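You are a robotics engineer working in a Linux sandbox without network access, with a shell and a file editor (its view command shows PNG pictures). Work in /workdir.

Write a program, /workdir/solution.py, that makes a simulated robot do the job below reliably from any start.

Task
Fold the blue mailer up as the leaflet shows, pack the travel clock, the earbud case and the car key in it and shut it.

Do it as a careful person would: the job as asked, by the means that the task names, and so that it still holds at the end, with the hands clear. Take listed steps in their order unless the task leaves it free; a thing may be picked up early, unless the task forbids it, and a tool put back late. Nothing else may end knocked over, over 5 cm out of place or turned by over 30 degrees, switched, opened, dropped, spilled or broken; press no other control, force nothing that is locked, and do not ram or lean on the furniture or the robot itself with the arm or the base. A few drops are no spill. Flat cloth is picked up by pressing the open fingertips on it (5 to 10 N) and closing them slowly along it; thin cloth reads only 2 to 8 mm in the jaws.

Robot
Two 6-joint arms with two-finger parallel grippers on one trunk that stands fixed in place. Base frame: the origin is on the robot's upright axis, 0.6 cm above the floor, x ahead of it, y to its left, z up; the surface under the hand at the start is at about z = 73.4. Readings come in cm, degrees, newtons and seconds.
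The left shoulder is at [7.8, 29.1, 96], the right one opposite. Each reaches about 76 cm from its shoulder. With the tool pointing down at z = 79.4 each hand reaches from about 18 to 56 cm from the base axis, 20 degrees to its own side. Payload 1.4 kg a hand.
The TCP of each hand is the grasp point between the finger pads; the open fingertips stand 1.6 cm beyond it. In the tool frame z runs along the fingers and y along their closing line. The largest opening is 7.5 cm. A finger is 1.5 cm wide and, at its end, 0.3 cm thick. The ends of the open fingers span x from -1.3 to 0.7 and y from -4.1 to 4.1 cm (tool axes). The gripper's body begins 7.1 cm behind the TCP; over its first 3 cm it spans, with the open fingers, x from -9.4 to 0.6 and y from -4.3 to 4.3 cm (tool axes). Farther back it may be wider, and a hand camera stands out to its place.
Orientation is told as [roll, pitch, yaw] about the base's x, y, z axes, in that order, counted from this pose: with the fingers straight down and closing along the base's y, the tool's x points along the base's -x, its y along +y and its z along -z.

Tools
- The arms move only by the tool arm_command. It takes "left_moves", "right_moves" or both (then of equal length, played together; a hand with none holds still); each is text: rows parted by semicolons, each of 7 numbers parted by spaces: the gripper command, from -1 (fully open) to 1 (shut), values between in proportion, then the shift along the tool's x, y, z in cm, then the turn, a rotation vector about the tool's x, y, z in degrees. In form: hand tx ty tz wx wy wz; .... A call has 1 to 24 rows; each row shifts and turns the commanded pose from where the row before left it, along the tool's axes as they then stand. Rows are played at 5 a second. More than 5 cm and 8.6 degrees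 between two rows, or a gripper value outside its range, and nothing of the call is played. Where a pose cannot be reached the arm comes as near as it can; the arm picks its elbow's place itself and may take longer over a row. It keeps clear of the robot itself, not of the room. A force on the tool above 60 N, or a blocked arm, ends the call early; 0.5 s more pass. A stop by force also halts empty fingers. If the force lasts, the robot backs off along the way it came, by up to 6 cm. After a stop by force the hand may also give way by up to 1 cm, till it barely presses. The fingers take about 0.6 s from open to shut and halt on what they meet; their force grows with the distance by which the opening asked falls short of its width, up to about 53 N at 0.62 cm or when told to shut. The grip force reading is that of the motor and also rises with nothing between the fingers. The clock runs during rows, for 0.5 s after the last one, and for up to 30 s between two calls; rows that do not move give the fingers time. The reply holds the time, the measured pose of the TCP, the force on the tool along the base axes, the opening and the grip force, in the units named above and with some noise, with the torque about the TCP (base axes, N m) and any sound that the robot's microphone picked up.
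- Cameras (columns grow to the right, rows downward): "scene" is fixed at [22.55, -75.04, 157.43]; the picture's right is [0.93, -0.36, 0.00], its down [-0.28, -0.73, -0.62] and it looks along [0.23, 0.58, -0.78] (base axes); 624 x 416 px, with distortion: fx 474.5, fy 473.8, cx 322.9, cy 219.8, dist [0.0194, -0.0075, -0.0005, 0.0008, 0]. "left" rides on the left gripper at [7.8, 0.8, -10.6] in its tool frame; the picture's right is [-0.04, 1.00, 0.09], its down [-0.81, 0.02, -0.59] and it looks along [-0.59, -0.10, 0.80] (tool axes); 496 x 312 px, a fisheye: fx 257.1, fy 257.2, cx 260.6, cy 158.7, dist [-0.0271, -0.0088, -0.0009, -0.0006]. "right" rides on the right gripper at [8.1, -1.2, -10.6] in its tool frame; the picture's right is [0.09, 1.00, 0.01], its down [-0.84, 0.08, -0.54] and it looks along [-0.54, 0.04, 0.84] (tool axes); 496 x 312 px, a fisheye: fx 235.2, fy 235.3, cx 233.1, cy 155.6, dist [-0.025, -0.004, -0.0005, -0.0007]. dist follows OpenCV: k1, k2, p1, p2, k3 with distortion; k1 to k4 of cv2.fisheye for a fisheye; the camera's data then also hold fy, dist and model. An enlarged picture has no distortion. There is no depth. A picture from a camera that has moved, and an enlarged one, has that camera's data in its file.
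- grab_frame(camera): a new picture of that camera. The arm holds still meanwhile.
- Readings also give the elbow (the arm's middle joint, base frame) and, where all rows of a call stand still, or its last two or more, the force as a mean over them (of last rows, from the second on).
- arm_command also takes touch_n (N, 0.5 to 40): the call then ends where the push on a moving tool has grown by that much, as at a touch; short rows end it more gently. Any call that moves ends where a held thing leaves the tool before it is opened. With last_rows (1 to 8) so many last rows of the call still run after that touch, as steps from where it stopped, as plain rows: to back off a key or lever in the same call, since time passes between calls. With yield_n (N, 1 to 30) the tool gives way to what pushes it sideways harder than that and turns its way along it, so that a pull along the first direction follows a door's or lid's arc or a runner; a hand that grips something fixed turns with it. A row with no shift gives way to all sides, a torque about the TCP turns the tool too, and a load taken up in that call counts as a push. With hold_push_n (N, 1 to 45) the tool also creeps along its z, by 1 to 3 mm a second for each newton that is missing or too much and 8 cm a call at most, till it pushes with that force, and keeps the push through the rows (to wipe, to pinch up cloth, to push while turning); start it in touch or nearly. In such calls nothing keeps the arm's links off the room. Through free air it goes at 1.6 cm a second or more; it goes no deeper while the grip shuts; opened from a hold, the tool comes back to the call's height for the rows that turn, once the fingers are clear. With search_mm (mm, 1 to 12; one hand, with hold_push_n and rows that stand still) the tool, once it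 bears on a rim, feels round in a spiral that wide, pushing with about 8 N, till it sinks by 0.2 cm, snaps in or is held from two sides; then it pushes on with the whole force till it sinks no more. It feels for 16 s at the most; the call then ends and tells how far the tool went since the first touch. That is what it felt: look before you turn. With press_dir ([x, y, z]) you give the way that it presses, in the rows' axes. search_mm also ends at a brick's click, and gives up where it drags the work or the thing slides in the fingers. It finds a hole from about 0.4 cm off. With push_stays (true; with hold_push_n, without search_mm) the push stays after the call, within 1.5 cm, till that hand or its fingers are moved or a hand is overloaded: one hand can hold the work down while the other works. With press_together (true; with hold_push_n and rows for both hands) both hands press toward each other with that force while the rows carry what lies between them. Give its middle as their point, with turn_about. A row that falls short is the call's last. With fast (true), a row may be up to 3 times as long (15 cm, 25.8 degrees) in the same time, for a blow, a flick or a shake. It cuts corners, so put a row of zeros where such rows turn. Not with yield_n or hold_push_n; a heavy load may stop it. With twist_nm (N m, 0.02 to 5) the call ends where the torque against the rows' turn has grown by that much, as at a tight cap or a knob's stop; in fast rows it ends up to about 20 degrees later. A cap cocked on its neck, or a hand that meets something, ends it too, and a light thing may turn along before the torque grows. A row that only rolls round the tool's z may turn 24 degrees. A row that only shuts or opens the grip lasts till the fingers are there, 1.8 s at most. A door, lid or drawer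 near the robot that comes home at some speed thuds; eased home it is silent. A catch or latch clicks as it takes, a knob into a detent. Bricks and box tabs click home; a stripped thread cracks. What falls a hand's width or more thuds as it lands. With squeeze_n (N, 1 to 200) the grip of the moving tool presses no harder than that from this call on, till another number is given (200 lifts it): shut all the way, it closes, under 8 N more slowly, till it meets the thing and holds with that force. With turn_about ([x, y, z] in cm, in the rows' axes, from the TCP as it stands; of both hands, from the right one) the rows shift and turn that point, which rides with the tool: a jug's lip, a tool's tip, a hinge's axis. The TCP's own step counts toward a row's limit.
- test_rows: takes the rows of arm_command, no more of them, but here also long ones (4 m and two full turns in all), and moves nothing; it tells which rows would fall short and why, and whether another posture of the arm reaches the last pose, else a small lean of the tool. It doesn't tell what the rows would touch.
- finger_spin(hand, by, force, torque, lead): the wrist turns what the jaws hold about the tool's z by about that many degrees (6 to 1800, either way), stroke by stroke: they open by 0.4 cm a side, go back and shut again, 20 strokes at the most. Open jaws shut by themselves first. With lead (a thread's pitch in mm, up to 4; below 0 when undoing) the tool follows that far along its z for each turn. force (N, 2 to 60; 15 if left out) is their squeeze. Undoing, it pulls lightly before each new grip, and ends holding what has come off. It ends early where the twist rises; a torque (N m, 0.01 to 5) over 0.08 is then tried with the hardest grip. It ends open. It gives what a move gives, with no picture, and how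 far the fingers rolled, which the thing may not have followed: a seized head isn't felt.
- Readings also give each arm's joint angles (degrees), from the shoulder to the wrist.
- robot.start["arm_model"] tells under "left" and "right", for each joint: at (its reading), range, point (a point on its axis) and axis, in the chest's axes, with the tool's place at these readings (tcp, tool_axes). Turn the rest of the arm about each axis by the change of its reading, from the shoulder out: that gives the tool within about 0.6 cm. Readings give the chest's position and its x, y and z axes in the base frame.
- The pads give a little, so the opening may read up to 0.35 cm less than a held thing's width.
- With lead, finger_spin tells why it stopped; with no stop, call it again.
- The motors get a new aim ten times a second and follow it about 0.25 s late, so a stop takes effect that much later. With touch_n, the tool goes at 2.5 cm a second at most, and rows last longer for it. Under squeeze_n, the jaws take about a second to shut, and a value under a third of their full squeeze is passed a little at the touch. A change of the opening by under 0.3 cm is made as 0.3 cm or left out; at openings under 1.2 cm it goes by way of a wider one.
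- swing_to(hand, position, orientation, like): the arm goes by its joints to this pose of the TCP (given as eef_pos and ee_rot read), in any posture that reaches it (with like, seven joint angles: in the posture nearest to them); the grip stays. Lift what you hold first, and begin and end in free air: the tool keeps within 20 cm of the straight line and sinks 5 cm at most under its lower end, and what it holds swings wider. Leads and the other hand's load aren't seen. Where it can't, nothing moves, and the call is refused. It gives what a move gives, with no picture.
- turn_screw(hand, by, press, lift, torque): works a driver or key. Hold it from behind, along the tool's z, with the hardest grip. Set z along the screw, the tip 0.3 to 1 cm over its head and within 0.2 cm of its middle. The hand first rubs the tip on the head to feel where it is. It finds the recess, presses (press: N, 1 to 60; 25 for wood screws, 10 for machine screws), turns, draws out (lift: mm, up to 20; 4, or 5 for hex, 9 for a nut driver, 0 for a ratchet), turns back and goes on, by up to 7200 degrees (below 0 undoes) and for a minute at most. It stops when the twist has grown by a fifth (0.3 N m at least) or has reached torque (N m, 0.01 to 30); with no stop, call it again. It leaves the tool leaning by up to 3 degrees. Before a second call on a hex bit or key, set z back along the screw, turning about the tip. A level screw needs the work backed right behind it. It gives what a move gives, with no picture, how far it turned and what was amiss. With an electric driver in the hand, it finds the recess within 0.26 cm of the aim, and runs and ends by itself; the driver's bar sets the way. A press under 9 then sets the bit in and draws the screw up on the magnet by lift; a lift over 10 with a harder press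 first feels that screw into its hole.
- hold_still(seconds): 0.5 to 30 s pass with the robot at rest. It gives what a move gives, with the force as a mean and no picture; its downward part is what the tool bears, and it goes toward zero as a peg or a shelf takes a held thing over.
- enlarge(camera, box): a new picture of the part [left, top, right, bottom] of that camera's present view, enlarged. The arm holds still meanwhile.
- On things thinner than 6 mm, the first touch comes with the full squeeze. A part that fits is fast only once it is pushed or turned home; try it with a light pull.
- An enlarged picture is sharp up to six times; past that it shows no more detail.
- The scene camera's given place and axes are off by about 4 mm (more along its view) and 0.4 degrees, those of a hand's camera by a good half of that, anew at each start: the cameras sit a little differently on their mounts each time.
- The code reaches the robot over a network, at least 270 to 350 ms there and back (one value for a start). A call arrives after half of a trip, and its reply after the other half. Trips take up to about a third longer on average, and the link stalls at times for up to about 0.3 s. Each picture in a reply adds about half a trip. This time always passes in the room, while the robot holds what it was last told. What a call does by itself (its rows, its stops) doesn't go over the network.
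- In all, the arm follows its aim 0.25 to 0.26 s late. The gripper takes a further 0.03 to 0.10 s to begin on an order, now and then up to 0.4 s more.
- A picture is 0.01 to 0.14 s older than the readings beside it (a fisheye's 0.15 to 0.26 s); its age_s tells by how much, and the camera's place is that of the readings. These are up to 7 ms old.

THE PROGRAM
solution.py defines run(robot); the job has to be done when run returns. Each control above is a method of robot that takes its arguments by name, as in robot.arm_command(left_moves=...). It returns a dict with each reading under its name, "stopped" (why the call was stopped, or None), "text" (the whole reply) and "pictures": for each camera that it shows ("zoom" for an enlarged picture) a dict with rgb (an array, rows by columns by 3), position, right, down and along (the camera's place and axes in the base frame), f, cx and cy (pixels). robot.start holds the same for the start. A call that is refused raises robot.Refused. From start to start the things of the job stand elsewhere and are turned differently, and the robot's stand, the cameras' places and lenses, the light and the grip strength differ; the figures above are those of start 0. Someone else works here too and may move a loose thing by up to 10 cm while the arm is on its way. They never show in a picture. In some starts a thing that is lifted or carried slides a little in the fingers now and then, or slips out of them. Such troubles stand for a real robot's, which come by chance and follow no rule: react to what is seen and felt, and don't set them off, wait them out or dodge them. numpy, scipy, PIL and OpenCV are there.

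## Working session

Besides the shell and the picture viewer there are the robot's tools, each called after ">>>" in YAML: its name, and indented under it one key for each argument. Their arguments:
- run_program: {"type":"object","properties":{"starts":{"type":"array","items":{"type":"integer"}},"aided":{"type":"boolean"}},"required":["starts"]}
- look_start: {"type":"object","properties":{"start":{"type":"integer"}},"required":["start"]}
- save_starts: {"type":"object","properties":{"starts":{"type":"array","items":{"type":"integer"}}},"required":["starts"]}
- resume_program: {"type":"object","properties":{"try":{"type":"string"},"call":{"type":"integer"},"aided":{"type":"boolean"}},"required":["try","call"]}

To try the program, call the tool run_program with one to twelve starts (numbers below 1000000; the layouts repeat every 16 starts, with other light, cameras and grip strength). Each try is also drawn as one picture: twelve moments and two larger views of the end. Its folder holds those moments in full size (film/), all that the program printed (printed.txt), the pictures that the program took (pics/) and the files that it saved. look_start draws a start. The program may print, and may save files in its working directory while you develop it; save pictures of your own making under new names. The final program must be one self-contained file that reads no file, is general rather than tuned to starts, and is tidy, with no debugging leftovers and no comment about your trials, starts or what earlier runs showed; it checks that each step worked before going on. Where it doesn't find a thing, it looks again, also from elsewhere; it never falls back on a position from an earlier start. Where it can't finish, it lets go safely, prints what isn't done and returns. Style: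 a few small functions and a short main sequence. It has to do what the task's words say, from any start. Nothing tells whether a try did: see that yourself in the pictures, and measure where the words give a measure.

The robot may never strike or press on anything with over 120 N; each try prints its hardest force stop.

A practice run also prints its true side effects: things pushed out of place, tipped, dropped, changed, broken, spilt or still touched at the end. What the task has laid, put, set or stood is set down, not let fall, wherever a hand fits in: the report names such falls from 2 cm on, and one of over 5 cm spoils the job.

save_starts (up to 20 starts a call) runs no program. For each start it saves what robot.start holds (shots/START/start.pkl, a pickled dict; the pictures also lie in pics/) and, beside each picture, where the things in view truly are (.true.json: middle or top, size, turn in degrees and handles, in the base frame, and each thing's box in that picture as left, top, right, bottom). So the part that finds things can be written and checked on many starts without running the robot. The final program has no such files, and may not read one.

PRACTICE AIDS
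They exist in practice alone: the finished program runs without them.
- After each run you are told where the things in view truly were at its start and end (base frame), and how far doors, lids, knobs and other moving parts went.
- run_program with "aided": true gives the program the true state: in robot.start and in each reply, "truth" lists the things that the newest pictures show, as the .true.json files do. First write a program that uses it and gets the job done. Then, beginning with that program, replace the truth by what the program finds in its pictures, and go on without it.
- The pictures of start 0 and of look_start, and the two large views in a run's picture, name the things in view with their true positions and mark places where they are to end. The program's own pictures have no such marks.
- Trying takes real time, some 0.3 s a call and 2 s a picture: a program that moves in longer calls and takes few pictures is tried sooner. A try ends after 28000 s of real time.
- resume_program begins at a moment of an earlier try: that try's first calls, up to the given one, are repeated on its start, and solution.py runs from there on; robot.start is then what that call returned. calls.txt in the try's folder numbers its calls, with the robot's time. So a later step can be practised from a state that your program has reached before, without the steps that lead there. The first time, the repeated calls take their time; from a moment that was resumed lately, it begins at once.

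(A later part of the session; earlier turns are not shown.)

```bash
cd /workdir && cat src/7_fold.py
```

```text
# ---------------------------------------------------------------- laying the blank ready

LAID, SIDEWAYS, HALF_TURNED, FACING = (39, -1, 1), (38.5, -1, 7), (43, -1, -45), (39.5, 0, -90)  # stations of the mailer: x, y, yaw
# Inner corners of the outline in which a fingertip can push: u, v and the range of the ways that it can push.
NOOKS = [(15.5, 6.3, 180, 270), (15.5, -6.3, 90, 180), (11.2, 12.6, 140, 260), (8.8, 23.6, 180, 255), (0, -11.7, 45, 90)]


def pushes():
    """Pushes on the flat blank, in complex numbers: the nook, the way, and the blank's turn and shift along the push."""
    middle, gyration, rows = 6.3j, 14., []
    for (u, v, first, last), share, side, length in product(NOOKS, np.linspace(0, 1, 7), (1, -1), (2, 4, 7, 11, 16)):
        nook, way = complex(side * u, v), cs(first + share * (last - first)) @ [side, 1j]
        centre = middle + 1j * way * gyration ** 2 / ((np.conj(nook - middle) * way).imag + 1e-6)
        turns = np.exp(1j * np.linspace(0, length, 6) / abs(nook - centre) * np.sign((np.conj(nook - centre) * way).imag))
        rows.append((nook, way, turns, centre * (1 - turns)))
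    return map(np.array, zip(*rows))


def flat(T):
    return complex(*T[:2, 0]), complex(*T[:2, 3])


def at_station(c, station, far=2.5, angle=7):
    return (distance(c.box, c.station(*station)) < [far, angle]).all()


def shove(c):
    """Make the first of the two pushes that bring the flat blank nearest to its station."""
    nooks, ways, turns, shifts = pushes()
    (turn, shift), (goal_turn, goal_shift), rim = flat(c.box), flat(c.station(*LAID)), OUTLINE[::12, :2] @ [1, 1j]
    limit = max(62.5 + c.ahead, (turn * rim + shift).real.max())

    def outcome(turn, shift):
        tips, turn, shift = shift + turn * (turns * nooks[:, None] + shifts), turn * turns, shift + turn * shifts
        trouble = np.maximum(0, (turn[..., None] * rim + shift[..., None]).real.max((1, 2)) - limit) * 2
        trouble += 99 * ((np.hypot(tips.real - 6, np.abs(tips.imag) - 30) > 60) | (tips.real < 24) | (c.table.depth(tips) < 3)).any(1)
        trouble += 9 * np.maximum(0, 6 - c.table.depth(shift + 6.3j * turn)[:, -1])
        off = np.abs(shift - goal_shift + 6.3j * (turn - goal_turn))[:, -1], 16 * np.angle(turn[:, -1] / goal_turn)
        return turn[:, -1], shift[:, -1], tips, trouble, np.hypot(*off)
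    next_turns, next_shifts, tips, trouble, miss = outcome(turn, shift)
    after = [np.add(*outcome(t, s)[3:]).min() if bad < 99 else 0 for t, s, bad in zip(next_turns, next_shifts, trouble)]
    for i in np.argsort(trouble + .5 * miss + np.minimum(miss, np.add(after, 1)))[:60]:
        entry = tips[i, 0] + 2.2 * turn * clearest_way(nooks[i])
        path = [(entry, 5, 0), (entry, 1, 0), (entry, -.15, 3)] + [(tip, -.15, 3) for tip in tips[i]]
        options = [(hand, [key([p.real, p.imag, c.level + z], lean * unit([6 - entry.real, 30 * SIDE[hand] - entry.imag]), head, push=(0, 0, -f))
                           for p, z, f in path]) for hand, lean, head in product(HANDS, (0, -12, 15, 30), range(0, 360, 30))]
        hand, keys = max(options, key=lambda o: min(3, c.ease(o[0], *o[1][::2])) - 20 * o[1][0].pose[2, 2])
        if c.ease(hand, *keys) > 0:
            c.travel(hand, keys[0])
            c.go(hand, *keys[1:3], step=1.5, wait=2)
            pull = 3 * turn * ways[i] * turns[i]
            c.go(hand, *[k._replace(push=(f.real, f.imag, -3)) for k, f in zip(keys[3:], pull)], step=1.2, wait=1)
            c.box = pose([next_shifts[i].real, next_shifts[i].imag, c.level], [0, 0, np.angle(next_turns[i], deg=True)])
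            return c.let_go(hand)
    raise Stuck('no hand gets at the blank')


def clearest_way(nook):
    ways = np.exp(1j * np.radians(np.arange(0, 360, 10)))
    points = np.c_[(nook + 2.2 * ways).real, (nook + 2.2 * ways).imag]
    return ways[np.min([outside(p.corners, points) for p in PANELS.values()], 0).argmax()]


# ---------------------------------------------------------------- ways to handle the card

def pin(c, role, point, lean, force):
    """Hold the card down with a fingertip."""
    c.travel(role, key([*point, 7], lean, 180))
    c.go(role, *[key([*point, z], lean, 180) for z in (2, 1, .5)],
         *[key([*point, .15], lean, 180, push=(0, 0, -f)) for f in np.linspace(0, force, 4)], wait=1)
    c.held[c.hand(role)] = 'card'


def unpin(c, role, point, lean):
    c.go(role, *[key([*point, z], lean, 180) for z in (0, 0, 1, 8)])
    c.held[c.hand(role)] = None


def prise(c, role, hinge, out, length, head, push=8, lift=5):
    """Bend a flat panel up: a fingertip presses on its cut edge and takes it along by friction."""
    way = cs(out)

    def at(far, z, along=0, up=0):
        return key([*(hinge + far * way), z], 7 * way, head, 4, np.sign(cs(head - 90) @ way), [*along * way, up])
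    c.travel(role, at(length + .5, 6))
    c.go(role, at(length + .5, 1), wait=1)
    c.go(role, *[at(length + .5, -.15, 0, -7)] * 2, *[at(length, -.15, -push, -f) for f in (7, 6, 5, 4, 3)], step=.5, wait=1)
    c.go(role, *[at(*(length * cs(a) - [0, .15]), *(lift * min(1, a / 30) * cs(a + 90) - push * cs(a))) for a in np.linspace(0, 65, 9)])
    c.go(role, at(*(length + 2.5) * cs(45)), at(length + 2, 9))


def grip(hinge, out, head, slant, angle, far=3, gap=0, rise=None):
    """The jaws round a panel that stands up by this angle, that far from its hinge; rise is the tool's own angle."""
    way, tilt = cs(out), 90 - (angle if rise is None else rise)
    T = pose(np.add(hinge, far * np.r_[cs(angle)[0] * way, cs(angle)[1]]), [-tilt * way[1], tilt * way[0], 0])
    return on(T, key([0, 0, 0], slant * cs(head), head, gap))


def pinch(c, role, name, handle, angle, least_rise=33):
    rise = max(least_rise, angle)
    c.travel(role, grip(*handle, angle + 6, 9.5, 3.5, rise + 6))
    c.go(role, *[grip(*handle, angle + 3, far, gap, rise) for far, gap in ((7.5, 3.5), (5, 3), (3, 2), (3, 0))],
         step=1.3, wait=3, squeeze_n=200)
    c.check_grip(role, name)


def carry(c, role, k, station):
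    """Slide the mailer to a station, or as far toward it as the hand can go."""
    by = change(c.box, c.station(*station))
    boxes = [changed(c.box, s * by) for s in np.linspace(0, 1, 9)]
    while len(boxes) > 1 and c.ease(role, k, box=boxes[-1]) < -.5:
        boxes.pop()
    c.go(c.hand(role), *[c.placed(role, shifted(k, 0, 0, .25), box) for box in boxes], step=2, turn=5, wait=1)
    c.box = boxes[-1]
    c.check_grip(role, c.held[c.hand(role)])


# ---------------------------------------------------------------- the front and the back wall

FRONT_HANDLE, FRONT_HOLD = ((-2, -5.9, 0), -90, 180, 12), ((-4.8, -5.9, 0), -90, 180, 35)
BASE_PIN = (-2, -3), (-8, -42)


def flap_handle(back):
    return (-1, *([5.9, 0] + 17.77 * cs(back))), 90, 180, 6


def prise_front(c):
    pin(c, 'l', (-3, -.3), (-5, 30), 20)
    prise(c, 'r', np.array([-3, -5.9]), -90, 6.29, 180)
    unpin(c, 'l', (-3, -.3), (-5, 30))
    c.expect({'front': 28})


def prise_flap(c):
    pin(c, 'r', (-1.5, 18.5), (-6, -33), 20)
    prise(c, 'l', np.array([-1.5, 23.67]), 90, 5.76, 180)
    unpin(c, 'r', (-1.5, 18.5), (-6, -33))
    c.expect({'flap': 28})


def raise_back(c):
    """Pull the back wall up by the lid's flap."""
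    pinch(c, 'l', 'flap', flap_handle(c.angle('back') + .65 * c.angle('lid')), sum(map(c.angle, ('back', 'lid', 'flap'))))
    carry(c, 'l', grip(*flap_handle(0), 33), SIDEWAYS)
    c.expect({'back': 0, 'lid': 0, 'flap': 33})
    c.look()
    pin(c, 'r', *BASE_PIN, 13)
    c.go('l', *[grip(*flap_handle(b), 33 + .47 * b)._replace(push=[0, *(1.3 * cs(b + 90) + np.interp(b, [30, 90], [5, 2]) * cs(b))])
                for b in np.linspace(0, 118, 24)], step=2, wait=1)
    c.go('l', *[shifted(grip(*flap_handle(b), 50 + .3 * b), 0, 0, .5) for b in np.linspace(110, 62, 6)],
         *[grip(*flap_handle(62), 70, far, 6) for far in (3, 3, 3, 9)])
    c.held[c.hand('l')] = None
    leave_base(c)
    c.expect({'back': 60, 'flap': 5})


def leave_base(c):
    c.go('r', *[key([-2, v, z], (-8, -43), 180) for v, z in ((-3, 0), (-3, 1), (-9, 4.5), (-18, 7))])
    c.held[c.hand('r')] = None


def crease_back(c):
    """Bend the back wall nearly flat onto the base, so that it springs back to upright."""
    def at(angle, force=0, off=0):
        return key(spot('back', [angle], -2, 11.2, -.3) + [0, off, .4 * off], (-5, np.interp(angle, [55, 135], [62, 8])), 180,
                   push=(0, -.2 * force, -force))
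    start = min(75, c.angle('back'))
    c.travel('l', at(start - 15, off=3))
    pin(c, 'r', *BASE_PIN, 13)
    c.go('l', *[at(a) for a in np.linspace(start - 15, 132, 12)], wait=1)
    leave_base(c)
    c.go('l', *[at(*step) for step in ((143, 6), (150, 16), (157, 22), (163, 25))], step=.3, wait=2)
    c.go('l', *[at(a) for a in np.linspace(145, 65, 12)], at(65, off=8))
    c.expect({'back': 92})


def raise_front(c):
    """Crease the front wall, and begin to turn the mailer by it toward the robot."""
    pinch(c, 'r', 'front wall', FRONT_HANDLE, c.angle('front'))
    c.go('r', *[shifted(grip(*FRONT_HANDLE, a), 0, 0, .3) for a in (*np.linspace(max(33, c.angle('front')), 105, 12), 105, 90, 75, 60)])
    carry(c, 'r', grip(*FRONT_HANDLE, 57), HALF_TURNED)
    c.let_go('r')
    c.expect({'front': 54})


def face_robot(c):
    """Bring the mailer before the robot by its front wall, with the hand and grip that get it farthest."""
    for hand in HANDS:
        if c.held[hand]:
            c.stand_by(hand)
            c.look()
    angle, by = c.angle('front'), change(c.box, c.station(*FACING))

    def merit(option):
        role, handle = option
        eases = [c.ease(role, grip(*handle, angle + 6, 9.5), grip(*handle, angle))]
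        eases += [c.ease(role, grip(*handle, max(angle, 80)), box=changed(c.box, s * by)) for s in np.linspace(0, 1, 7)]
        return np.minimum.accumulate(np.clip(eases, -.5, 1)).sum()
    role, handle = max(((role, ((-s * u, -5.9, 0), -90, 90 + 90 * s, slant)) for role, s, (u, slant) in
                        product('lr', (1, -1), ((2, 12), (4, 22), (4.8, 34), (0, 0)))), key=merit)
    pinch(c, role, 'front wall', handle, angle)
    c.go(role, *[grip(*handle, a) for a in np.linspace(angle, max(angle, 80), 5)])
    carry(c, role, grip(*handle, max(angle, 80)), FACING)
    c.go(role, *[grip(*handle, a) for a in np.linspace(max(angle, 80), max(angle, 62), 4)])
    c.let_go(role)


# ---------------------------------------------------------------- the ears and the side walls

# The tool's lean (u, v) and heading at an ear's angle.
EAR_POSTURES = {'back': [(-37, 60, 4, -70), (0, 60, 2, -75), (45, 50, -10, -90), (90, 38, -35, -105), (130, 25, -45, -95)],
                'front': [(0, 15, -28, -160), (45, 30, -20, -130), (90, 30, -15, -135), (120, 30, 0, -165), (150, 35, 3, -170)]}


def hold_front(c, force=4):
    """The left hand holds the front wall upright, and by it the mailer."""
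    if c.held[c.hand('l')] != 'front wall' or c.arms.gap(c.hand('l')) < .1:
        for role in 'rl':
            if c.held[c.hand(role)]:
                release_front(c, role)
                c.look()
        pinch(c, 'l', 'front wall', FRONT_HOLD, c.angle('front'), 60)
        c.go('l', *[grip(*FRONT_HOLD, a)._replace(push=(0, 0, -4)) for a in np.linspace(max(60, c.angle('front')), 90, 5)], wait=1)
        c.expect({'front': 88})
        c.grasp = c.placed('l', grip(*FRONT_HOLD, 90))
        c.look()
    c.go(c.hand('l'), c.grasp._replace(push=(0, 0, -force)))


def release_front(c, role):
    c.let_go(role)
    if max(c.angle('outer+'), c.angle('outer-')) < 80:
        c.expect({'front': 54})


def fold_ear(c, wall):
    name, postures = wall + ' ear+', np.array(EAR_POSTURES[wall])

    def at(angle, off=0, away=0):
        *lean, head = [np.interp(angle, postures[:, 0], column) for column in postures.T[1:]]
        return key(spot(name, [87, angle], 13.9, 8.9 if wall == 'back' else -8.9, -.5 - off) + [away, 0, .6 * away], lean, head)
    hold_front(c)
    start = min(70, c.angle(name))
    c.travel('r', at(start, 1.5, 6))
    c.go('r', at(start, 1.5), *[at(a) for a in np.linspace(start, 152, 16)], wait=2)
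    c.go('r', *[at(a) for a in np.linspace(135, 75, 4)], at(75, 0, 8))
    c.expect({name: 84})


def side_handle(outer):
    return np.insert([9.83, 0] + 6.99 * cs(outer), 1, -1.5), 0, -90, 15


def prise_side(c):
    hold_front(c, 15)
    prise(c, 'r', np.array([16.82, -1.5]), 0, 6.14, -90, 9, 3)
    hold_front(c)
    c.expect({'inner+': 28})


def raise_side(c):
    hold_front(c)
    outer, rise = c.angle('outer+'), sum(map(c.angle, ('outer+', 'top+', 'inner+')))
    pinch(c, 'r', 'side flap', side_handle(outer), rise)
    c.go('r', *[grip(*side_handle(o), e) for o, e in np.linspace((outer, max(33, rise)), (85, 85), 9)], wait=1)
    c.go('r', *[grip(*side_handle(o), 80) for o in (65, 45)], *[grip(*side_handle(45), 80, far, 4) for far in (3, 3, 9)])
    c.held[c.hand('r')] = None
    c.expect({'outer+': 34, 'inner+': 27})


def nudge_back(c):
    """Set the back wall upright by a push on the lid's wing."""
    def at(angle, away=0):
        return key(spot('back', [angle], 12.3, 19.3, -.4) + [away, 0, 0], (45, -8), -90)
    hold_front(c)
    c.travel('r', at(68, 5))
    c.go('r', *[at(a) for a in (68, 75, 85, 91, 91, 82)], at(82, 5))
    c.expect({'back': 88})


def roll_side(c):
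    """Push the side flap up and over the ears, gather it between the jaws and press its tabs home with the palm."""
    def at(outer, top, inner, far, lean, gap=None, off=0):
        point = spot('inner+', [outer, top, inner], 16.82 + far, -1.5, -.25 - off)
        return key(point, (lean, -28), -90, 10.05 - point[0] if gap is None else gap, 1)

    def palm(z, gap, force=0):
        return key([9.5, 3, z], (0, -47), -90, gap, push=(0, 0, -force))
    hold_front(c, 5)
    outer, inner = c.angle('outer+'), c.angle('top+') + c.angle('inner+')
    c.travel('r', shifted(at(outer, 0, inner, 3, 55, 0, 2), 3, 0, 3))
    c.go('r', at(outer, 0, inner, 3, 55, 0, 2),
         *[at(outer + (90 - outer) * s, 0, inner, 3 - .8 * s, 55 - 35 * s, 4.5 * s * s) for s in np.linspace(0, 1, 7)])
    c.go('r', *[at(90, 78 * s, inner + (57 - inner) * min(1, 2 * s), 2.2 + 2.2 * s, 20 - 26 * s, 4.5) for s in np.linspace(0, 1, 10)])
    c.go('r', *[at(90, 78 - 10 * s, 57 + 55 * s, 4.4 - .7 * s, 6 * s * s - 6) for s in np.linspace(0, 1, 9)], wait=1)
    c.arms.heard = ''
    c.go('r', key([9.5, -1.5, 2.8], (0, -28)), wait=3, squeeze_n=200)
    c.expect({'outer+': 45, 'top+': 25, 'inner+': 65})
    c.check_grip('r', 'side wall', .4, 1.3)
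    c.go('r', *[key([9.5, -1.5, 2.8], (0, -28), -90, 1.7)] * 3, palm(2.4, 1.7), step=1)
    c.go('r', palm(2.4, 0), wait=5, squeeze_n=6)
    for z, force in ((1.7, 0), (1.3, 4), (1.1, 10), (1.1, 16), (1.1, 21)):
        if c.arms.heard.count('click') < 2:
            c.go('r', palm(z, 0, force), step=.3, wait=1)
    c.go('r', palm(1.5, 0), *[palm(1.7, 3)] * 3, palm(5, 3), key([9.5, -1.5, 9], (0, -28), -90, 3), squeeze_n=200)
    c.held[c.hand('r')] = None
    if 'click' in c.arms.heard:
        c.expect({'outer+': 90, 'top+': 80, 'inner+': 100, 'front ear+': 90, 'back ear+': 90})
```

```bash
cd /workdir && cat src/8_pack.py src/9_main.py dev/build.py dev/hooks.py
```

```text
# ---------------------------------------------------------------- the three things

PACKING_LEAN = 27  # keeps the gripper's body off the upright lid
SLOTS = {'earbud case': -3.6, 'car key': 3.9, 'travel clock': .4}  # u at which each is set down


def grasps(c, thing, lean):
    """(ease, hand, key) for the ways to take a thing across its width, the easiest first."""
    heads = thing.yaw + np.arange(0, 360, 90 if thing.name == 'travel clock' else 180)
    options = [(hand, key([*thing.place, c.level + .6], lean * cs(head), head, 7.5)) for hand, head in product(HANDS, heads)]
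    return sorted(((c.ease(hand, k, shifted(k, 0, 0, 8)), hand, k) for hand, k in options), key=lambda option: -option[0])


def rake(c, thing):
    """Draw a thing toward the nearer shoulder with the fingertips."""
    hand = HANDS[int(thing.place[1] < 0)]
    way = unit([6, 30 * SIDE[hand]] - thing.place)
    keys = [key([*(thing.place + far * way), c.level + z], lean * way, np.degrees(np.arctan2(way[1], way[0])), 2)
            for far, z, lean in ((-6, 5, 50), (-6, .7, 50), (0, .7, 35), (7, .7, 20), (5, 7, 20))]
    c.travel(hand, keys[0])
    c.go(hand, *keys[1:], step=1.5)
    c.things[thing.name] = thing._replace(place=thing.place + 9 * way)


def pick_up(c, name, choose):
    """Lift a thing with the hand and key that choose gives for it, looking at it anew from close above."""
    for _ in range(4):
        thing = c.things[name]
        hand, k = choose(thing)
        if c.arms.pose(HANDS[hand == 'left'])[2, 3] < c.level + 16:
            c.stand_by(HANDS[hand == 'left'])
        c.travel(hand, shifted(k, 0, 0, 7))
        look_closely(c, name, hand)
        if np.linalg.norm(c.things[name].place - thing.place) < 2:
            break
    else:
        raise Stuck('the %s does not stay put' % name)
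    k = on(pose([*c.things[name].place, 0], [0, 0, turn_between(thing, c.things[name])]) @ pose([*-thing.place, 0]), k)
    c.go(hand, shifted(k, 0, 0, 4))
    if c.go(hand, k, step=1, touch_n=8):
        raise Stuck('a finger met something beside the %s' % name)
    c.go(hand, opened(k, 0), wait=6, squeeze_n=22)
    c.go(hand, shifted(opened(k, 0), 0, 0, 9), step=2)
    c.check_grip(hand, name, *WIDTHS[name])
    return hand, opened(k, 0)


def set_down(c, hand, k, height, slack):
    name = c.held[hand]
    c.travel(hand, shifted(k, 0, 0, height))
    c.check_grip(hand, name, *WIDTHS[name])
    c.go(hand, k, step=1, touch_n=10)
    if c.arms.pose(hand)[2, 3] > k.pose[2, 3] + 1.2:
        c.go(hand, k._replace(push=(0, 0, -6)), step=.5, wait=2)
    loose = opened(k, min(7.5, c.arms.gap(hand) + slack))
    c.go(hand, loose, wait=3, squeeze_n=200)
    c.held[hand] = None
    c.go(hand, shifted(loose, 0, 0, height), step=2)
    c.things[name] = c.things[name]._replace(place=apply(k.pose, TIP)[:2], yaw=yaw_of(k.pose))


def fairway(c):
    """Points of the table over which the blank and the hands may sweep."""
    stations = [c.box, c.station(*SIDEWAYS)]
    boxes = [changed(c.box, s * change(*stations)) for s in np.linspace(0, 1, 12)]
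    turning = [changed(c.station(*a), s * change(c.station(*a), c.station(*b)))
               for a, b in ((SIDEWAYS, HALF_TURNED), (HALF_TURNED, FACING)) for s in np.linspace(0, 1, 6)]
    blank = np.vstack(list(FILL.values()))[::3]
    return cKDTree(np.vstack([apply(M, blank) for M in boxes] + [apply(M, blank[blank[:, 1] < 12]) for M in turning])[:, :2])


def put_aside(c, name):
    """Move a thing to a free place from which it is easily packed."""
    swept, others, goal = fairway(c), np.array([t.place for t in c.things.values() if t.name != name]), {}
    places = np.array(list(product(range(26, 62, 3), range(-54, 55, 3))), float)
    free = np.min([swept.query(places)[0] - 9, c.table.depth(places @ [1, 1j]) - 6, cKDTree(others).query(places)[0] - 10], 0)

    def choose(thing):
        options = [(min(2, ease) - lean / 50, hand, k, lean) for lean in (0, 15, -15, 30) for ease, hand, k in grasps(c, thing, lean) if ease > 0]
        options = [(min(merit, elbow_room(c, name, k)), hand, k, lean) for merit, hand, k, lean in options]
        best = []
        for i in np.argsort(np.linalg.norm(places - thing.place, axis=1) - 8 * np.minimum(free, 3))[:25]:
            for merit, hand, k, lean in sorted(options, key=lambda option: -option[0])[:6]:
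                head = np.degrees(np.arctan2(30 * SIDE[hand] - places[i, 1], 6 - places[i, 0]))
                down, up = [key([*places[i], c.level + .6], tilt * cs(head), head) for tilt in (lean, PACKING_LEAN)]
                ease = c.ease(hand, down, up, shifted(down, 0, 0, 8), shifted(up, 0, 0, 8))
                best.append((min(merit, ease) + min(free[i], 3) / 2 - np.linalg.norm(places[i] - thing.place) / 60, hand, k, down))
        if not best:
            rake(c, thing)
            raise Stuck('the %s lay too far out to take' % name)
        _, hand, k, goal['key'] = max(best, key=lambda option: option[0])
        return hand, k
    set_down(c, pick_up(c, name, choose)[0], goal['key'], 8, 2)


def elbow_room(c, name, k):
    """How far the open fingers stay from the other things."""
    fingers = apply(k.pose, [TIP + [0, y, 0] for y in (-4.2, 4.2)])[:, :2]
    return min(np.linalg.norm(fingers - t.place, axis=1).min() - 4 for t in c.things.values() if t.name != name)


def handy(c, name):
    """The best grasp for packing a thing: (merit, hand, key)."""
    return max(((min(ease, 2 * elbow_room(c, name, k) + 1), hand, k) for ease, hand, k in grasps(c, c.things[name], PACKING_LEAN)),
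               key=lambda option: option[0])


def in_box(c, name):
    return apply(inv(c.box), [*c.things[name].place, c.level])[:2]


def packed(c, name):
    return (np.abs(in_box(c, name)) < [8, 5]).all()


def pack(c, name):
    """Lay a thing in the mailer. For the last one the jaws first spread the other two apart."""
    merit, hand, _ = handy(c, name)
    if merit < 0:
        return put_aside(c, name)
    if name == 'travel clock':
        def at(z, gap):
            return on(c.box, key([SLOTS[name], -.2, z], (0, -PACKING_LEAN), -90, gap))
        c.travel(hand, at(10, 0))
        c.go(hand, at(.9, 0), step=1, touch_n=8)
        c.go(hand, *[at(.9, gap) for gap in (*np.linspace(0, 6.6, 12), 6.6, 6.6, 5)], at(10, 5))
    hand = pick_up(c, name, lambda thing: handy(c, name)[1:])[0]
    set_down(c, hand, on(c.box, key([SLOTS[name], -.2, .95], (0, -PACKING_LEAN))), 10.5, .8)


# ---------------------------------------------------------------- the lid

UPRIGHT = 88  # the back wall's angle between the locked side walls


def fold_wing(c):
    """Sweep the wing round against the lid and squeeze it there, so that it springs back to a right angle."""
    upright = fold('back', {'back': UPRIGHT - 90})

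    def at(angle, off=0, away=0):
        point = spot('wing+', [90, 0, angle], 12.7, 18 + angle / 70, -.25 - off) + [away, 0, 0]
        return on(upright, key(point, (60, 0), 180, max(0, np.interp(angle, [100, 160], [7.6, 6.3]) - point[1]), -1))

    def squeeze(gap, away=0):
        return on(upright, key([5.8 + .84 * away, 5.75 + .3 * gap, 14.5 + .54 * away], (57, 0), 180, gap))
    hold_front(c, 10)
    start = max(0, c.angle('wing+') - 10)
    c.travel('r', at(start, 1.5, 5))
    c.go('r', at(start, 1.5), *[at(a) for a in np.linspace(start, 155, 15)])
    c.go('r', squeeze(0), wait=4, squeeze_n=200)
    c.go('r', *[squeeze(3)] * 3, squeeze(3, 7))
    c.expect({'wing+': 92})


def crease_flap(c):
    def at(flap, lid=0, gap=0, away=0):
        T = fold('flap', {'back': UPRIGHT, 'lid': lid, 'flap': flap}) @ inv(fold('back', {'back': 90}))
        return on(T, key([5.3 + away, 5.9, 20.6], (60, 0), 180, gap))
    hold_front(c, 10)
    flap, lid = c.angle('flap'), c.angle('lid')
    c.travel('r', at(flap, lid, 4, 6))
    c.go('r', at(flap, lid, 4), at(flap, lid), wait=3, squeeze_n=200)
    c.check_grip('r', 'flap')
    c.go('r', *[at(flap + (112 - flap) * s, lid - (30 + lid) * s * s) for s in np.linspace(0, 1, 12)], wait=1)
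    c.go('r', *[at(112 - 55 * s, 28 * s - 30) for s in np.linspace(0, 1, 6)], *[at(57, -2, 3)] * 3, at(57, -2, 3, 7))
    c.held[c.hand('r')] = None
    c.expect({'flap': 53, 'lid': -5})


def shut(c):
    """While the left hand backs the box, one finger of the right lowers the lid and the other tucks its flap in."""
    def backing(off=0, away=0, force=0):
        return key([1.5 - away, 7.05 + off, 2.8 + .3 * away], (-58, 0), push=(0, -force, 0))

    def on_flap(lid, flap, off=0):
        lean = np.interp(lid, [0, 50], [45, 25]), np.interp(lid, [0, 50], [-10, 5])
        return key(spot('flap', [90, lid, flap], 0, 27, -.3 - off), lean, 0, 7.2, 1)

    def astride(lid, flap, force=0):
        top = spot('lid', [90, lid], 0, 20.8, -.2)
        span = top - spot('flap', [90, lid, flap], 0, 27.9, -.35)
        roll = min(np.interp(lid, [0, 50], [-15, 5]), -np.degrees(np.arctan2(span[2], span[1])))
        return on(about(top, [-roll, 0, 0]), key(top, (np.interp(lid, [0, 50], [45, 25]), 0), 0, min(7.4, np.linalg.norm(span)), -1,
                                                 (0, *(-force * cs(90 + lid)))))

    def on_lid(lid, off=0, force=0):
        return key(spot('lid', [90, lid], 0, 20.8, -.2 - off), (25, np.interp(lid, [67, 78], [-25, -5])), 0,
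                   np.interp(lid, [67, 78], [5, 7]), -1, (0, 0, -force))
    if c.held[c.hand('l')]:
        c.let_go('l')
        c.look()
    lid, flap, hand = c.angle('lid'), c.angle('flap'), c.hand('r')
    c.travel('l', backing(2.5, 8))
    c.go('l', backing(2), backing(), wait=1)
    c.travel('r', on_flap(lid, flap, 2.5))
    c.go('r', *[on_flap(a, flap) for a in np.arange(lid, 26, 6)], *[astride(a, 35) for a in (38, 46, 53) if a > lid - 8], wait=1)
    c.go('r', *[astride(53, 50 + 55 * s, 4 * s) for s in np.linspace(0, 1, 8)])
    c.go('l', backing(force=2))
    c.arms.trim[hand] = change(c.arms.pose(hand), c.placed('r', astride(53, 105)).pose)
    c.go('r', astride(53, 105, 4), wait=1)
    c.go('r', *[astride(a, 111, 4) for a in np.linspace(53, 67, 6)], wait=1)
    c.arms.trim[hand] = np.zeros(6)
    c.go('r', *[on_lid(a) for a in np.linspace(69, 80, 5)])
    c.go('r', *[on_lid(a) for a in np.linspace(83, 91, 3)], on_lid(91, 0, 2), wait=1)
    c.go('r', on_lid(90), on_lid(90, 1), on_lid(90, 6))
    c.go('l', backing(2.5), backing(2.5, 8))
    c.expect({'lid': 90, 'flap': 90})


# ---------------------------------------------------------------- the job

Step = namedtuple('Step', 'what done do')


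def work(c, *steps, tries=4):
    """Again and again do the first of the steps that the cameras do not show as done."""
    counts = dict.fromkeys(steps, 0)
    while step := next((s for s in steps if not s.done()), None):
        counts[step] += 1
        if counts[step] > tries:
            raise Stuck('could not ' + step.what)
        try:
            step.do(c)
        except Stuck as why:
            print('To %s: %s' % (step.what, why))
            withdraw(c)
        c.look()


def withdraw(c):
    for role in 'rl':
        if c.held[c.hand(role)] or c.arms.pose(c.hand(role))[2, 3] < c.level + 21:
            c.let_go(role)


def bent(c, least, *names):
    return lambda: sum(map(c.angle, names)) > least


def facing(c):
    return Step('turn the mailer to the robot', lambda: at_station(c, FACING), face_robot)


def lay_ready(c):
    c.mirrored = bool(abs(yaw_of(c.box)) > 90)
    for name in SLOTS:
        work(c, Step('move the %s out of the way' % name, lambda: fairway(c).query(c.things[name].place)[0] > 7, lambda c: put_aside(c, name)))
    work(c, Step('slide the blank into reach', lambda: at_station(c, LAID, 2.5, 6), shove), tries=12)


def raise_walls(c):
    work(c, Step('lift the front wall', bent(c, 15, 'front'), prise_front))
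    work(c, Step("lift the lid's flap", bent(c, 15, 'back', 'lid', 'flap'), prise_flap),
         Step('raise the back wall', bent(c, 42, 'back'), raise_back),
         Step('crease the back wall', bent(c, 80, 'back'), crease_back))
    work(c, Step('raise the front wall', bent(c, 42, 'front'), raise_front), facing(c))


def ear_steps(c):
    return [Step('fold the %s ear' % wall, bent(c, 65, wall + ' ear+'), lambda c, wall=wall: fold_ear(c, wall)) for wall in ('back', 'front')]


def fold_ears(c):
    for c.mirrored in (c.mirrored, not c.mirrored):
        work(c, facing(c), *ear_steps(c))


def lock_sides(c):
    for c.mirrored in (c.mirrored, not c.mirrored):
        work(c, facing(c), Step('lift the side flap', bent(c, 15, 'outer+', 'top+', 'inner+'), prise_side),
             Step('raise the side wall', bent(c, 20, 'outer+'), raise_side),
             Step('set the back wall upright', bent(c, 86, 'back'), nudge_back),
             Step('lock the side wall', bent(c, 255, 'outer+', 'top+', 'inner+'), roll_side))


def pack_things(c):
    work(c, facing(c), *[Step('pack the ' + name, lambda name=name: packed(c, name), lambda c, name=name: pack(c, name)) for name in SLOTS])


def close_lid(c):
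    for c.mirrored in (c.mirrored, not c.mirrored):
        work(c, facing(c), Step("fold the lid's wing", bent(c, 80, 'wing+'), fold_wing))
    work(c, Step("crease the lid's flap", bent(c, 35, 'flap'), crease_flap), Step('shut the lid', bent(c, 174, 'back', 'lid'), shut))


STAGES = (('find the mailer', calibrate), ('find the three things', survey), ('lay the blank ready', lay_ready),
          ('raise the front and back walls', raise_walls), ('fold the ears in', fold_ears), ('lock the side walls', lock_sides),
          ('pack the three things', pack_things), ('shut the lid', close_lid))


def run(robot):
    c = Cell(robot)
    for index, (_, stage) in enumerate(STAGES):
        try:
            stage(c)
        except Stuck as why:
            print('Stopped: %s. Not done: %s.' % (why, '; '.join(what for what, _ in STAGES[index:])))
            return withdraw(c)
    print('The mailer is folded, packed and shut.')
"""build.py [final] [R=run:call] [TRUTH=box,things,table] [WATCH=fn,..] [STOP=words,..] [X=extra.py]"""
import sys,glob,pickle
o=dict(a.split('=',1) for a in sys.argv[1:] if '=' in a)
s=''.join(open(f).read() for f in sorted(glob.glob('/workdir/src/*.py')))
if 'final' not in sys.argv:
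    st=None
    if 'R' in o:
        r,n=o['R'].split(':'); st=pickle.load(open(glob.glob('/workdir/runs/%s*/states.pkl'%r)[0] if '_' not in r else '/workdir/runs/%s/states.pkl'%r,'rb'))[int(n)]
    if 'def survey' not in s: s=s.replace("STAGES = (","def survey(c): pass\nSTAGES = (")
    L=lambda k,d='':[w.replace('_',' ') if k=='STOP' else w for w in o.get(k,d).split(',') if w]
    s+='\nRESUME=%r\nTRUTH=%r;WATCH=%r;STOP=%r;SAVE=%s;EYE_SET=%s\n'%(st,L('TRUTH'),L('WATCH'),L('STOP'),o.get('SAVE',1),o.get('EYES','(1,0)'))
    s+=open('/workdir/dev/hooks.py').read()+(open(o['X']).read() if 'X' in o else '')
open('/workdir/solution.py','w').write(s)


# ======================= development hooks (not part of the final program)
import pickle, zlib, time as _time, traceback
np.set_printoptions(suppress=True, linewidth=200, precision=2)
_NAMES = {'front wall': 'front', 'back wall': 'back', 'lid': 'lid', 'tuck flap': 'flap'}
for _n, _s in (('left', '-'), ('right', '+')):
    _NAMES.update({_n + ' ' + a: b + _s for a, b in (('front ear', 'front ear'), ('back ear', 'back ear'), ('outer wall', 'outer'), ('wall top', 'top'), ('inner wall', 'inner'), ('lid wing', 'wing'))})
_SH = lambda n: {'front': 'F', 'back': 'B'}.get(n, n if n in ('lid', 'flap') else ''.join(w[0] for w in n.split()) + n[-1])
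class _D: n = 0; truth = {}; G = np.eye(4); states = {}; last = {}; stage = 0; looks = 0; log = []; c = None
def _say(*a):
    print(*a)
def _detail(*a):
    _D.log.append(' '.join(map(str, a))); open('detail.txt', 'w').write('\n'.join(_D.log) + '\n')
class _Robot:
    def __init__(s, r): s.r = r; s.start = r.start; s.Refused = r.Refused; s.take(r.start)
    def take(s, r):
        for t in r.get('truth') or []: _D.truth[t['name']] = dict(t, n=_D.n)
    def __getattr__(s, k):
        def f(**a):
            r = getattr(s.r, k)(**a); _D.n += 1
            if r.get('pictures'): s.take(r)
            if k == 'arm_command':
                extra = [l for l in r['text'].split('\n') if l and not l.startswith(('clock', 'left_', 'right_', 'chest', 'left joints', 'right joints', 'stops so', 'stopped in'))]
                if extra or r['stopped']: _say('   !! #%d' % _D.n, (r['stopped'] or '')[:100], [e[:190] for e in extra])
            return r
        return f
def _true_state():
    T = _D.truth
    if 'blue mailer' not in T: return None
    m = T['blue mailer']; A = [(0, 0)]; B = [m['centre'][:2]]
    for n, p in {'back wall': (0, 5.9), 'front wall': (0, -5.9), 'left outer wall': (-9.83, 0), 'right outer wall': (9.83, 0)}.items():
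        t = T.get('blue mailer ' + n)
        if t and t['n'] >= _D.since: A.append(p); B.append(t['pivot'][:2])
    A = np.array(A) @ [1, 1j]; B = np.array(B) @ [1, 1j]
    r = np.sum((B - B.mean()) * np.conj(A - A.mean())) + 40 * np.exp(1j * np.radians(m['yaw'])); r /= abs(r); p = B.mean() - r * A.mean()
    M = pose([p.real, p.imag, m['centre'][2] if m['tilt'] else (m['centre'][2] + m['foot_top_z'][0] + .15) / 2], [0, 0, np.angle(r, deg=True)])
    ang = {_NAMES[n[12:]]: t['now'] for n, t in T.items() if 'now' in t and t['n'] >= _D.since}
    things = {n: (apply(_D.G, T[n]['centre']), T[n]['yaw'] + 90 + yaw_of(_D.G), T[n]['tilt'], T[n]['size'], T[n]['n'] >= _D.since) for n in WIDTHS if n in T}
    return dict(box=_D.G @ M, angles=ang, tilt=m['tilt'], things=things)
_D.since = 0
def _pack(p):
    d = dict(p.data); d['rgb'] = cv2.imencode('.png', d['rgb'])[1]
    return dict(camera=p.camera, data=d, hands={h: tuple(k[:2]) for h, k in p.hands.items()})
def _plain(c):
    d = {k: v for k, v in c.__dict__.items() if k not in ('arms', 'scene', 'table', 'things', 'grasp', 'seen')}
    d['arms'] = dict(aim={h: tuple(k) for h, k in c.arms.aim.items()}, error=c.arms.error, reply={k: v for k, v in c.arms.reply.items() if k not in ('pictures', 'truth')})
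    if hasattr(c, 'things'): d['things'] = {n: tuple(t) for n, t in c.things.items()}
    if getattr(c, 'grasp', None): d['grasp'] = tuple(c.grasp)
    if getattr(c, 'table', None): d['table'] = c.table.__dict__
    d['scene'] = dict(c.scene.__dict__, data=dict(c.scene.data, rgb=c.scene.data['rgb'].shape), hands={h: tuple(k) for h, k in c.scene.hands.items()})
    d['scene'] = {k: v for k, v in d['scene'].items() if k in ('camera', 'data', 'hands', 'given', 'pose')}
    return pickle.loads(pickle.dumps(d))
def _restore(c, d):
    d = dict(d); a = d.pop('arms'); c.arms.aim = {h: Key(*k) for h, k in a['aim'].items()}; c.arms.error = a['error']; c.arms.reply = a['reply']
    c.scene = Picture.__new__(Picture); c.scene.__dict__.update(d.pop('scene')); c.scene.data = dict(c.scene.data, rgb=np.zeros(c.scene.data['rgb'], 'u1'))
    if 'things' in d: c.things = {n: Thing(*t) for n, t in d.pop('things').items()}
    if 'grasp' in d: c.grasp = Key(*d.pop('grasp'))
    if 'table' in d: c.table = Table.__new__(Table); c.table.__dict__.update(d.pop('table'))
    c.__dict__.update(d)
def _checkpoint(c):
    _D.states[_D.n] = zlib.compress(pickle.dumps((_plain(c), {k: getattr(_D, k) for k in ('n', 'truth', 'G', 'last', 'stage', 'looks')})))
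    pickle.dump(_D.states, open('states.pkl', 'wb'))
_taken = []
_pinit = Picture.__init__
def _pi(s, *a, **k): _pinit(s, *a, **k); _taken.append(s)
Picture.__init__ = _pi
def _dump(tag, c, before, t):
    if SAVE: pickle.dump(dict(tag=tag, n=_D.n, pics=[_pack(p) for p in _taken], before=before, after=_plain(c), truth=t), open('L%03d_%s.pkl' % (_D.looks, tag.replace(' ', '_')), 'wb'))
    _D.looks += 1; _taken.clear()
def _true_things(c, t, names=None):
    for n, v in t['things'].items():
        if v[4] and (names is None or n in names): c.things[n] = Thing(n, v[0][:2], v[1])
_look = getattr(Cell, 'look', None)
def _dlook(c, *a, **k):
    before = _plain(c); _D.since = _D.n; _taken.clear(); t0 = _time.process_time()
    c.pictures(EYE_SET) if 'box' in TRUTH else _look(c, *a, **k)
    t = _true_state()
    if 'box' in TRUTH: c.box = t['box'].copy(); c.box[2, 3] = c.level; c.angles.update(t['angles'])
    if 'things' in TRUTH: _true_things(c, t)
    ang = t['angles'] if t else c.angles
    ch = {n: a for n, a in ang.items() if abs(a - _D.last.get(n, 0)) > 2.5}; _D.last.update(ch)
    err = ''
    if t and 'box' not in TRUTH:
        e = change(t['box'], c.box)[[0, 1, 5]]
        err = (' ERR %s' % e.round(1) if (np.abs(e) > [.25, .25, 1.2]).any() else '') + ''.join(' ERR %s=%.0f(%.0f)' % (_SH(n), c.angles[n], a) for n, a in ang.items() if abs(a - c.angles[n]) > 7 and n[:3] not in ('top', 'inn'))
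    line = '  #%d (%.1f %.1f %.0f)%s %s%s' % (_D.n, *c.box[:2, 3], yaw_of(c.box), ' tilt%d' % t['tilt'] if t and t['tilt'] > 1 else '', ' '.join('%s=%.0f' % (_SH(n), a) for n, a in sorted(ch.items())), err)
    if t and _D.tag.startswith('pack'): line += ' ' + ' '.join('%s%s y%.0f t%d' % (n[-4:], apply(inv(t['box']), v[0]).round(1), (v[1] - yaw_of(t['box'])) % 180, v[2]) for n, v in t['things'].items() if np.abs(apply(inv(t['box']), v[0])).max() < 12)
    _say(_D.tag, line); _detail('LOOK', line); _dump(_D.tag, c, before, t); _checkpoint(c)
Cell.look = _dlook; _D.tag = 'start'
_go = Cell.go
def _dgo(c, role, *keys, **k):
    try: return _go(c, role, *keys, **k)
    finally:
        f = traceback.extract_stack()[-2]; h = c.hand(role); r = c.arms.reply
        if f.name != 'travel':
            tip = apply(inv(c.box) @ c.arms.pose(h), TIP) * [-1 if c.mirrored else 1, 1, 1]; extra = ''
            if f.name in WATCH:
                _D.since = _D.n; c.overview(); t = _true_state(); _taken.pop()
                if t: extra = ' | %s t%d ' % (numbers(inv(c.box) @ t['box'])[[0, 1, 2, 5]].round(1), t['tilt']) + ' '.join('%s=%.0f' % (_SH(n), a) for n, a in sorted(t['angles'].items()) if abs(a - _D.last.get(n, 0)) > 1.5)
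            _detail('#%d' % _D.n, f.name, role, 'tip', tip.round(1), 'lag', change(c.arms.aim[h].pose, c.arms.read(h)).round(1), 'F', r[h + '_ft_force'], 'gap', r[h + '_finger_gap'], extra)
Cell.go = _dgo
_work = work
def work(c, *steps, **k):
    def wrap(s):
        def do(c):
            _D.tag = s.what.replace('the ', '').replace("'", '')[:22] + ('~' if c.mirrored else ''); _detail('STEP', _D.tag)
            if any(w in s.what for w in STOP): raise SystemExit
            s.do(c)
        return s._replace(do=do)
    _work(c, *map(wrap, steps), **k)
_calibrate = calibrate
def _dcal(c):
    try: _calibrate(c)
    finally:
        t = _true_state()
        if t and c.box is not None: _D.G = c.box @ inv(t['box']); _say('cal', change(t['box'], c.box)[[0, 1, 2, 5]], c.arms.error['left'][:6].round(1), c.arms.error['right'][:6].round(1), '#%d' % _D.n)
        _dump('cal', c, None, _true_state())
if 'table' in TRUTH:
    class Table:
        def __init__(s, edge): s.edge = edge
        def depth(s, p): return np.minimum(np.real(p) - s.edge, np.minimum(50 - np.imag(p), 55 + np.imag(p)))
_survey = globals().get('survey')
def _dsurvey(c):
    before = _plain(c); _D.since = _D.n; _taken.clear()
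    try:
        if 'table' in TRUTH:
            for hand in HANDS:
                for eye, target in (((30, 30, 34), (42, 46, 0)), ((36, 36, 34), (36, 40, 0)), ((34, 22, 34), (52, 22, 0))):
                    S = [1, SIDE[hand], 1]; k = gaze(np.multiply(eye, S) + [0, 0, c.level], np.multiply(target, S) + [0, 0, c.level])
                    if c.ease(hand, k) > 0: c.travel(hand, k); Picture(c.arms, hand)
                c.stand_by(hand)
            Picture(c.arms, 'scene'); p = c.box[:2, 3]
            c.table = Table(33 if np.linalg.norm(p - [46.9, -29.9]) < 2 or abs(yaw_of(c.box) - 137) < 1.5 else 22); c.things = {}; c.ahead = max(0, c.table.edge - 30); _D.since = 0
        else: _survey(c)
    finally:
        t = _true_state()
        if 'things' in TRUTH: _true_things(c, t)
        _dump('survey', c, before, t); _D.stage += 1; _checkpoint(c); _say('survey #%d' % _D.n, c.ahead, {n[-4:]: (t.place.round(1).tolist(), round(t.yaw)) for n, t in c.things.items()})
_closely = globals().get('look_closely')
def look_closely(c, name, hand):
    before = _plain(c); _D.since = _D.n; _taken.clear()
    try:
        if 'things' in TRUTH: Picture(c.arms, hand); _true_things(c, _true_state())
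        else: _closely(c, name, hand)
    finally:
        t = _true_state(); _dump('close ' + name, c, before, t)
        if t and name in t['things']:
            v = t['things'][name]; e = c.things[name].place - v[0][:2], turn_between(c.things[name], Thing(name, 0, v[1]))
            if np.abs(e[0]).max() > .4 or abs(e[1]) > 6: _say('   ERR', name, *e)
def _stage(i, f):
    def g(c):
        if i >= _D.stage: _D.stage = i; {calibrate: _dcal, _survey: _dsurvey}.get(f, f)(c)
    return g
STAGES = tuple((w, _stage(i, f)) for i, (w, f) in enumerate(STAGES))
_run = run; _cinit = Cell.__init__
def _ci(c, robot):
    if RESUME:
        d, e = pickle.loads(zlib.decompress(RESUME)); robot.start = d['arms']['reply']
    _cinit(c, robot); _D.c = c
    if RESUME:
        _restore(c, d)
        for k, v in e.items(): setattr(_D, k, v)
Cell.__init__ = _ci
def run(robot):
    try: main(Cell(_Robot(robot))) if 'main' in globals() else _run(_Robot(robot))
    except SystemExit: print('dev stop')
    except Exception as e: print(repr(e), [(f.name, f.line[:60]) for f in traceback.extract_tb(e.__traceback__)[-4:]])
    print('calls', _D.n, 'cpu %.0f' % _time.process_time(), 'clock', _D.c.arms.reply.get('clock'))
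```

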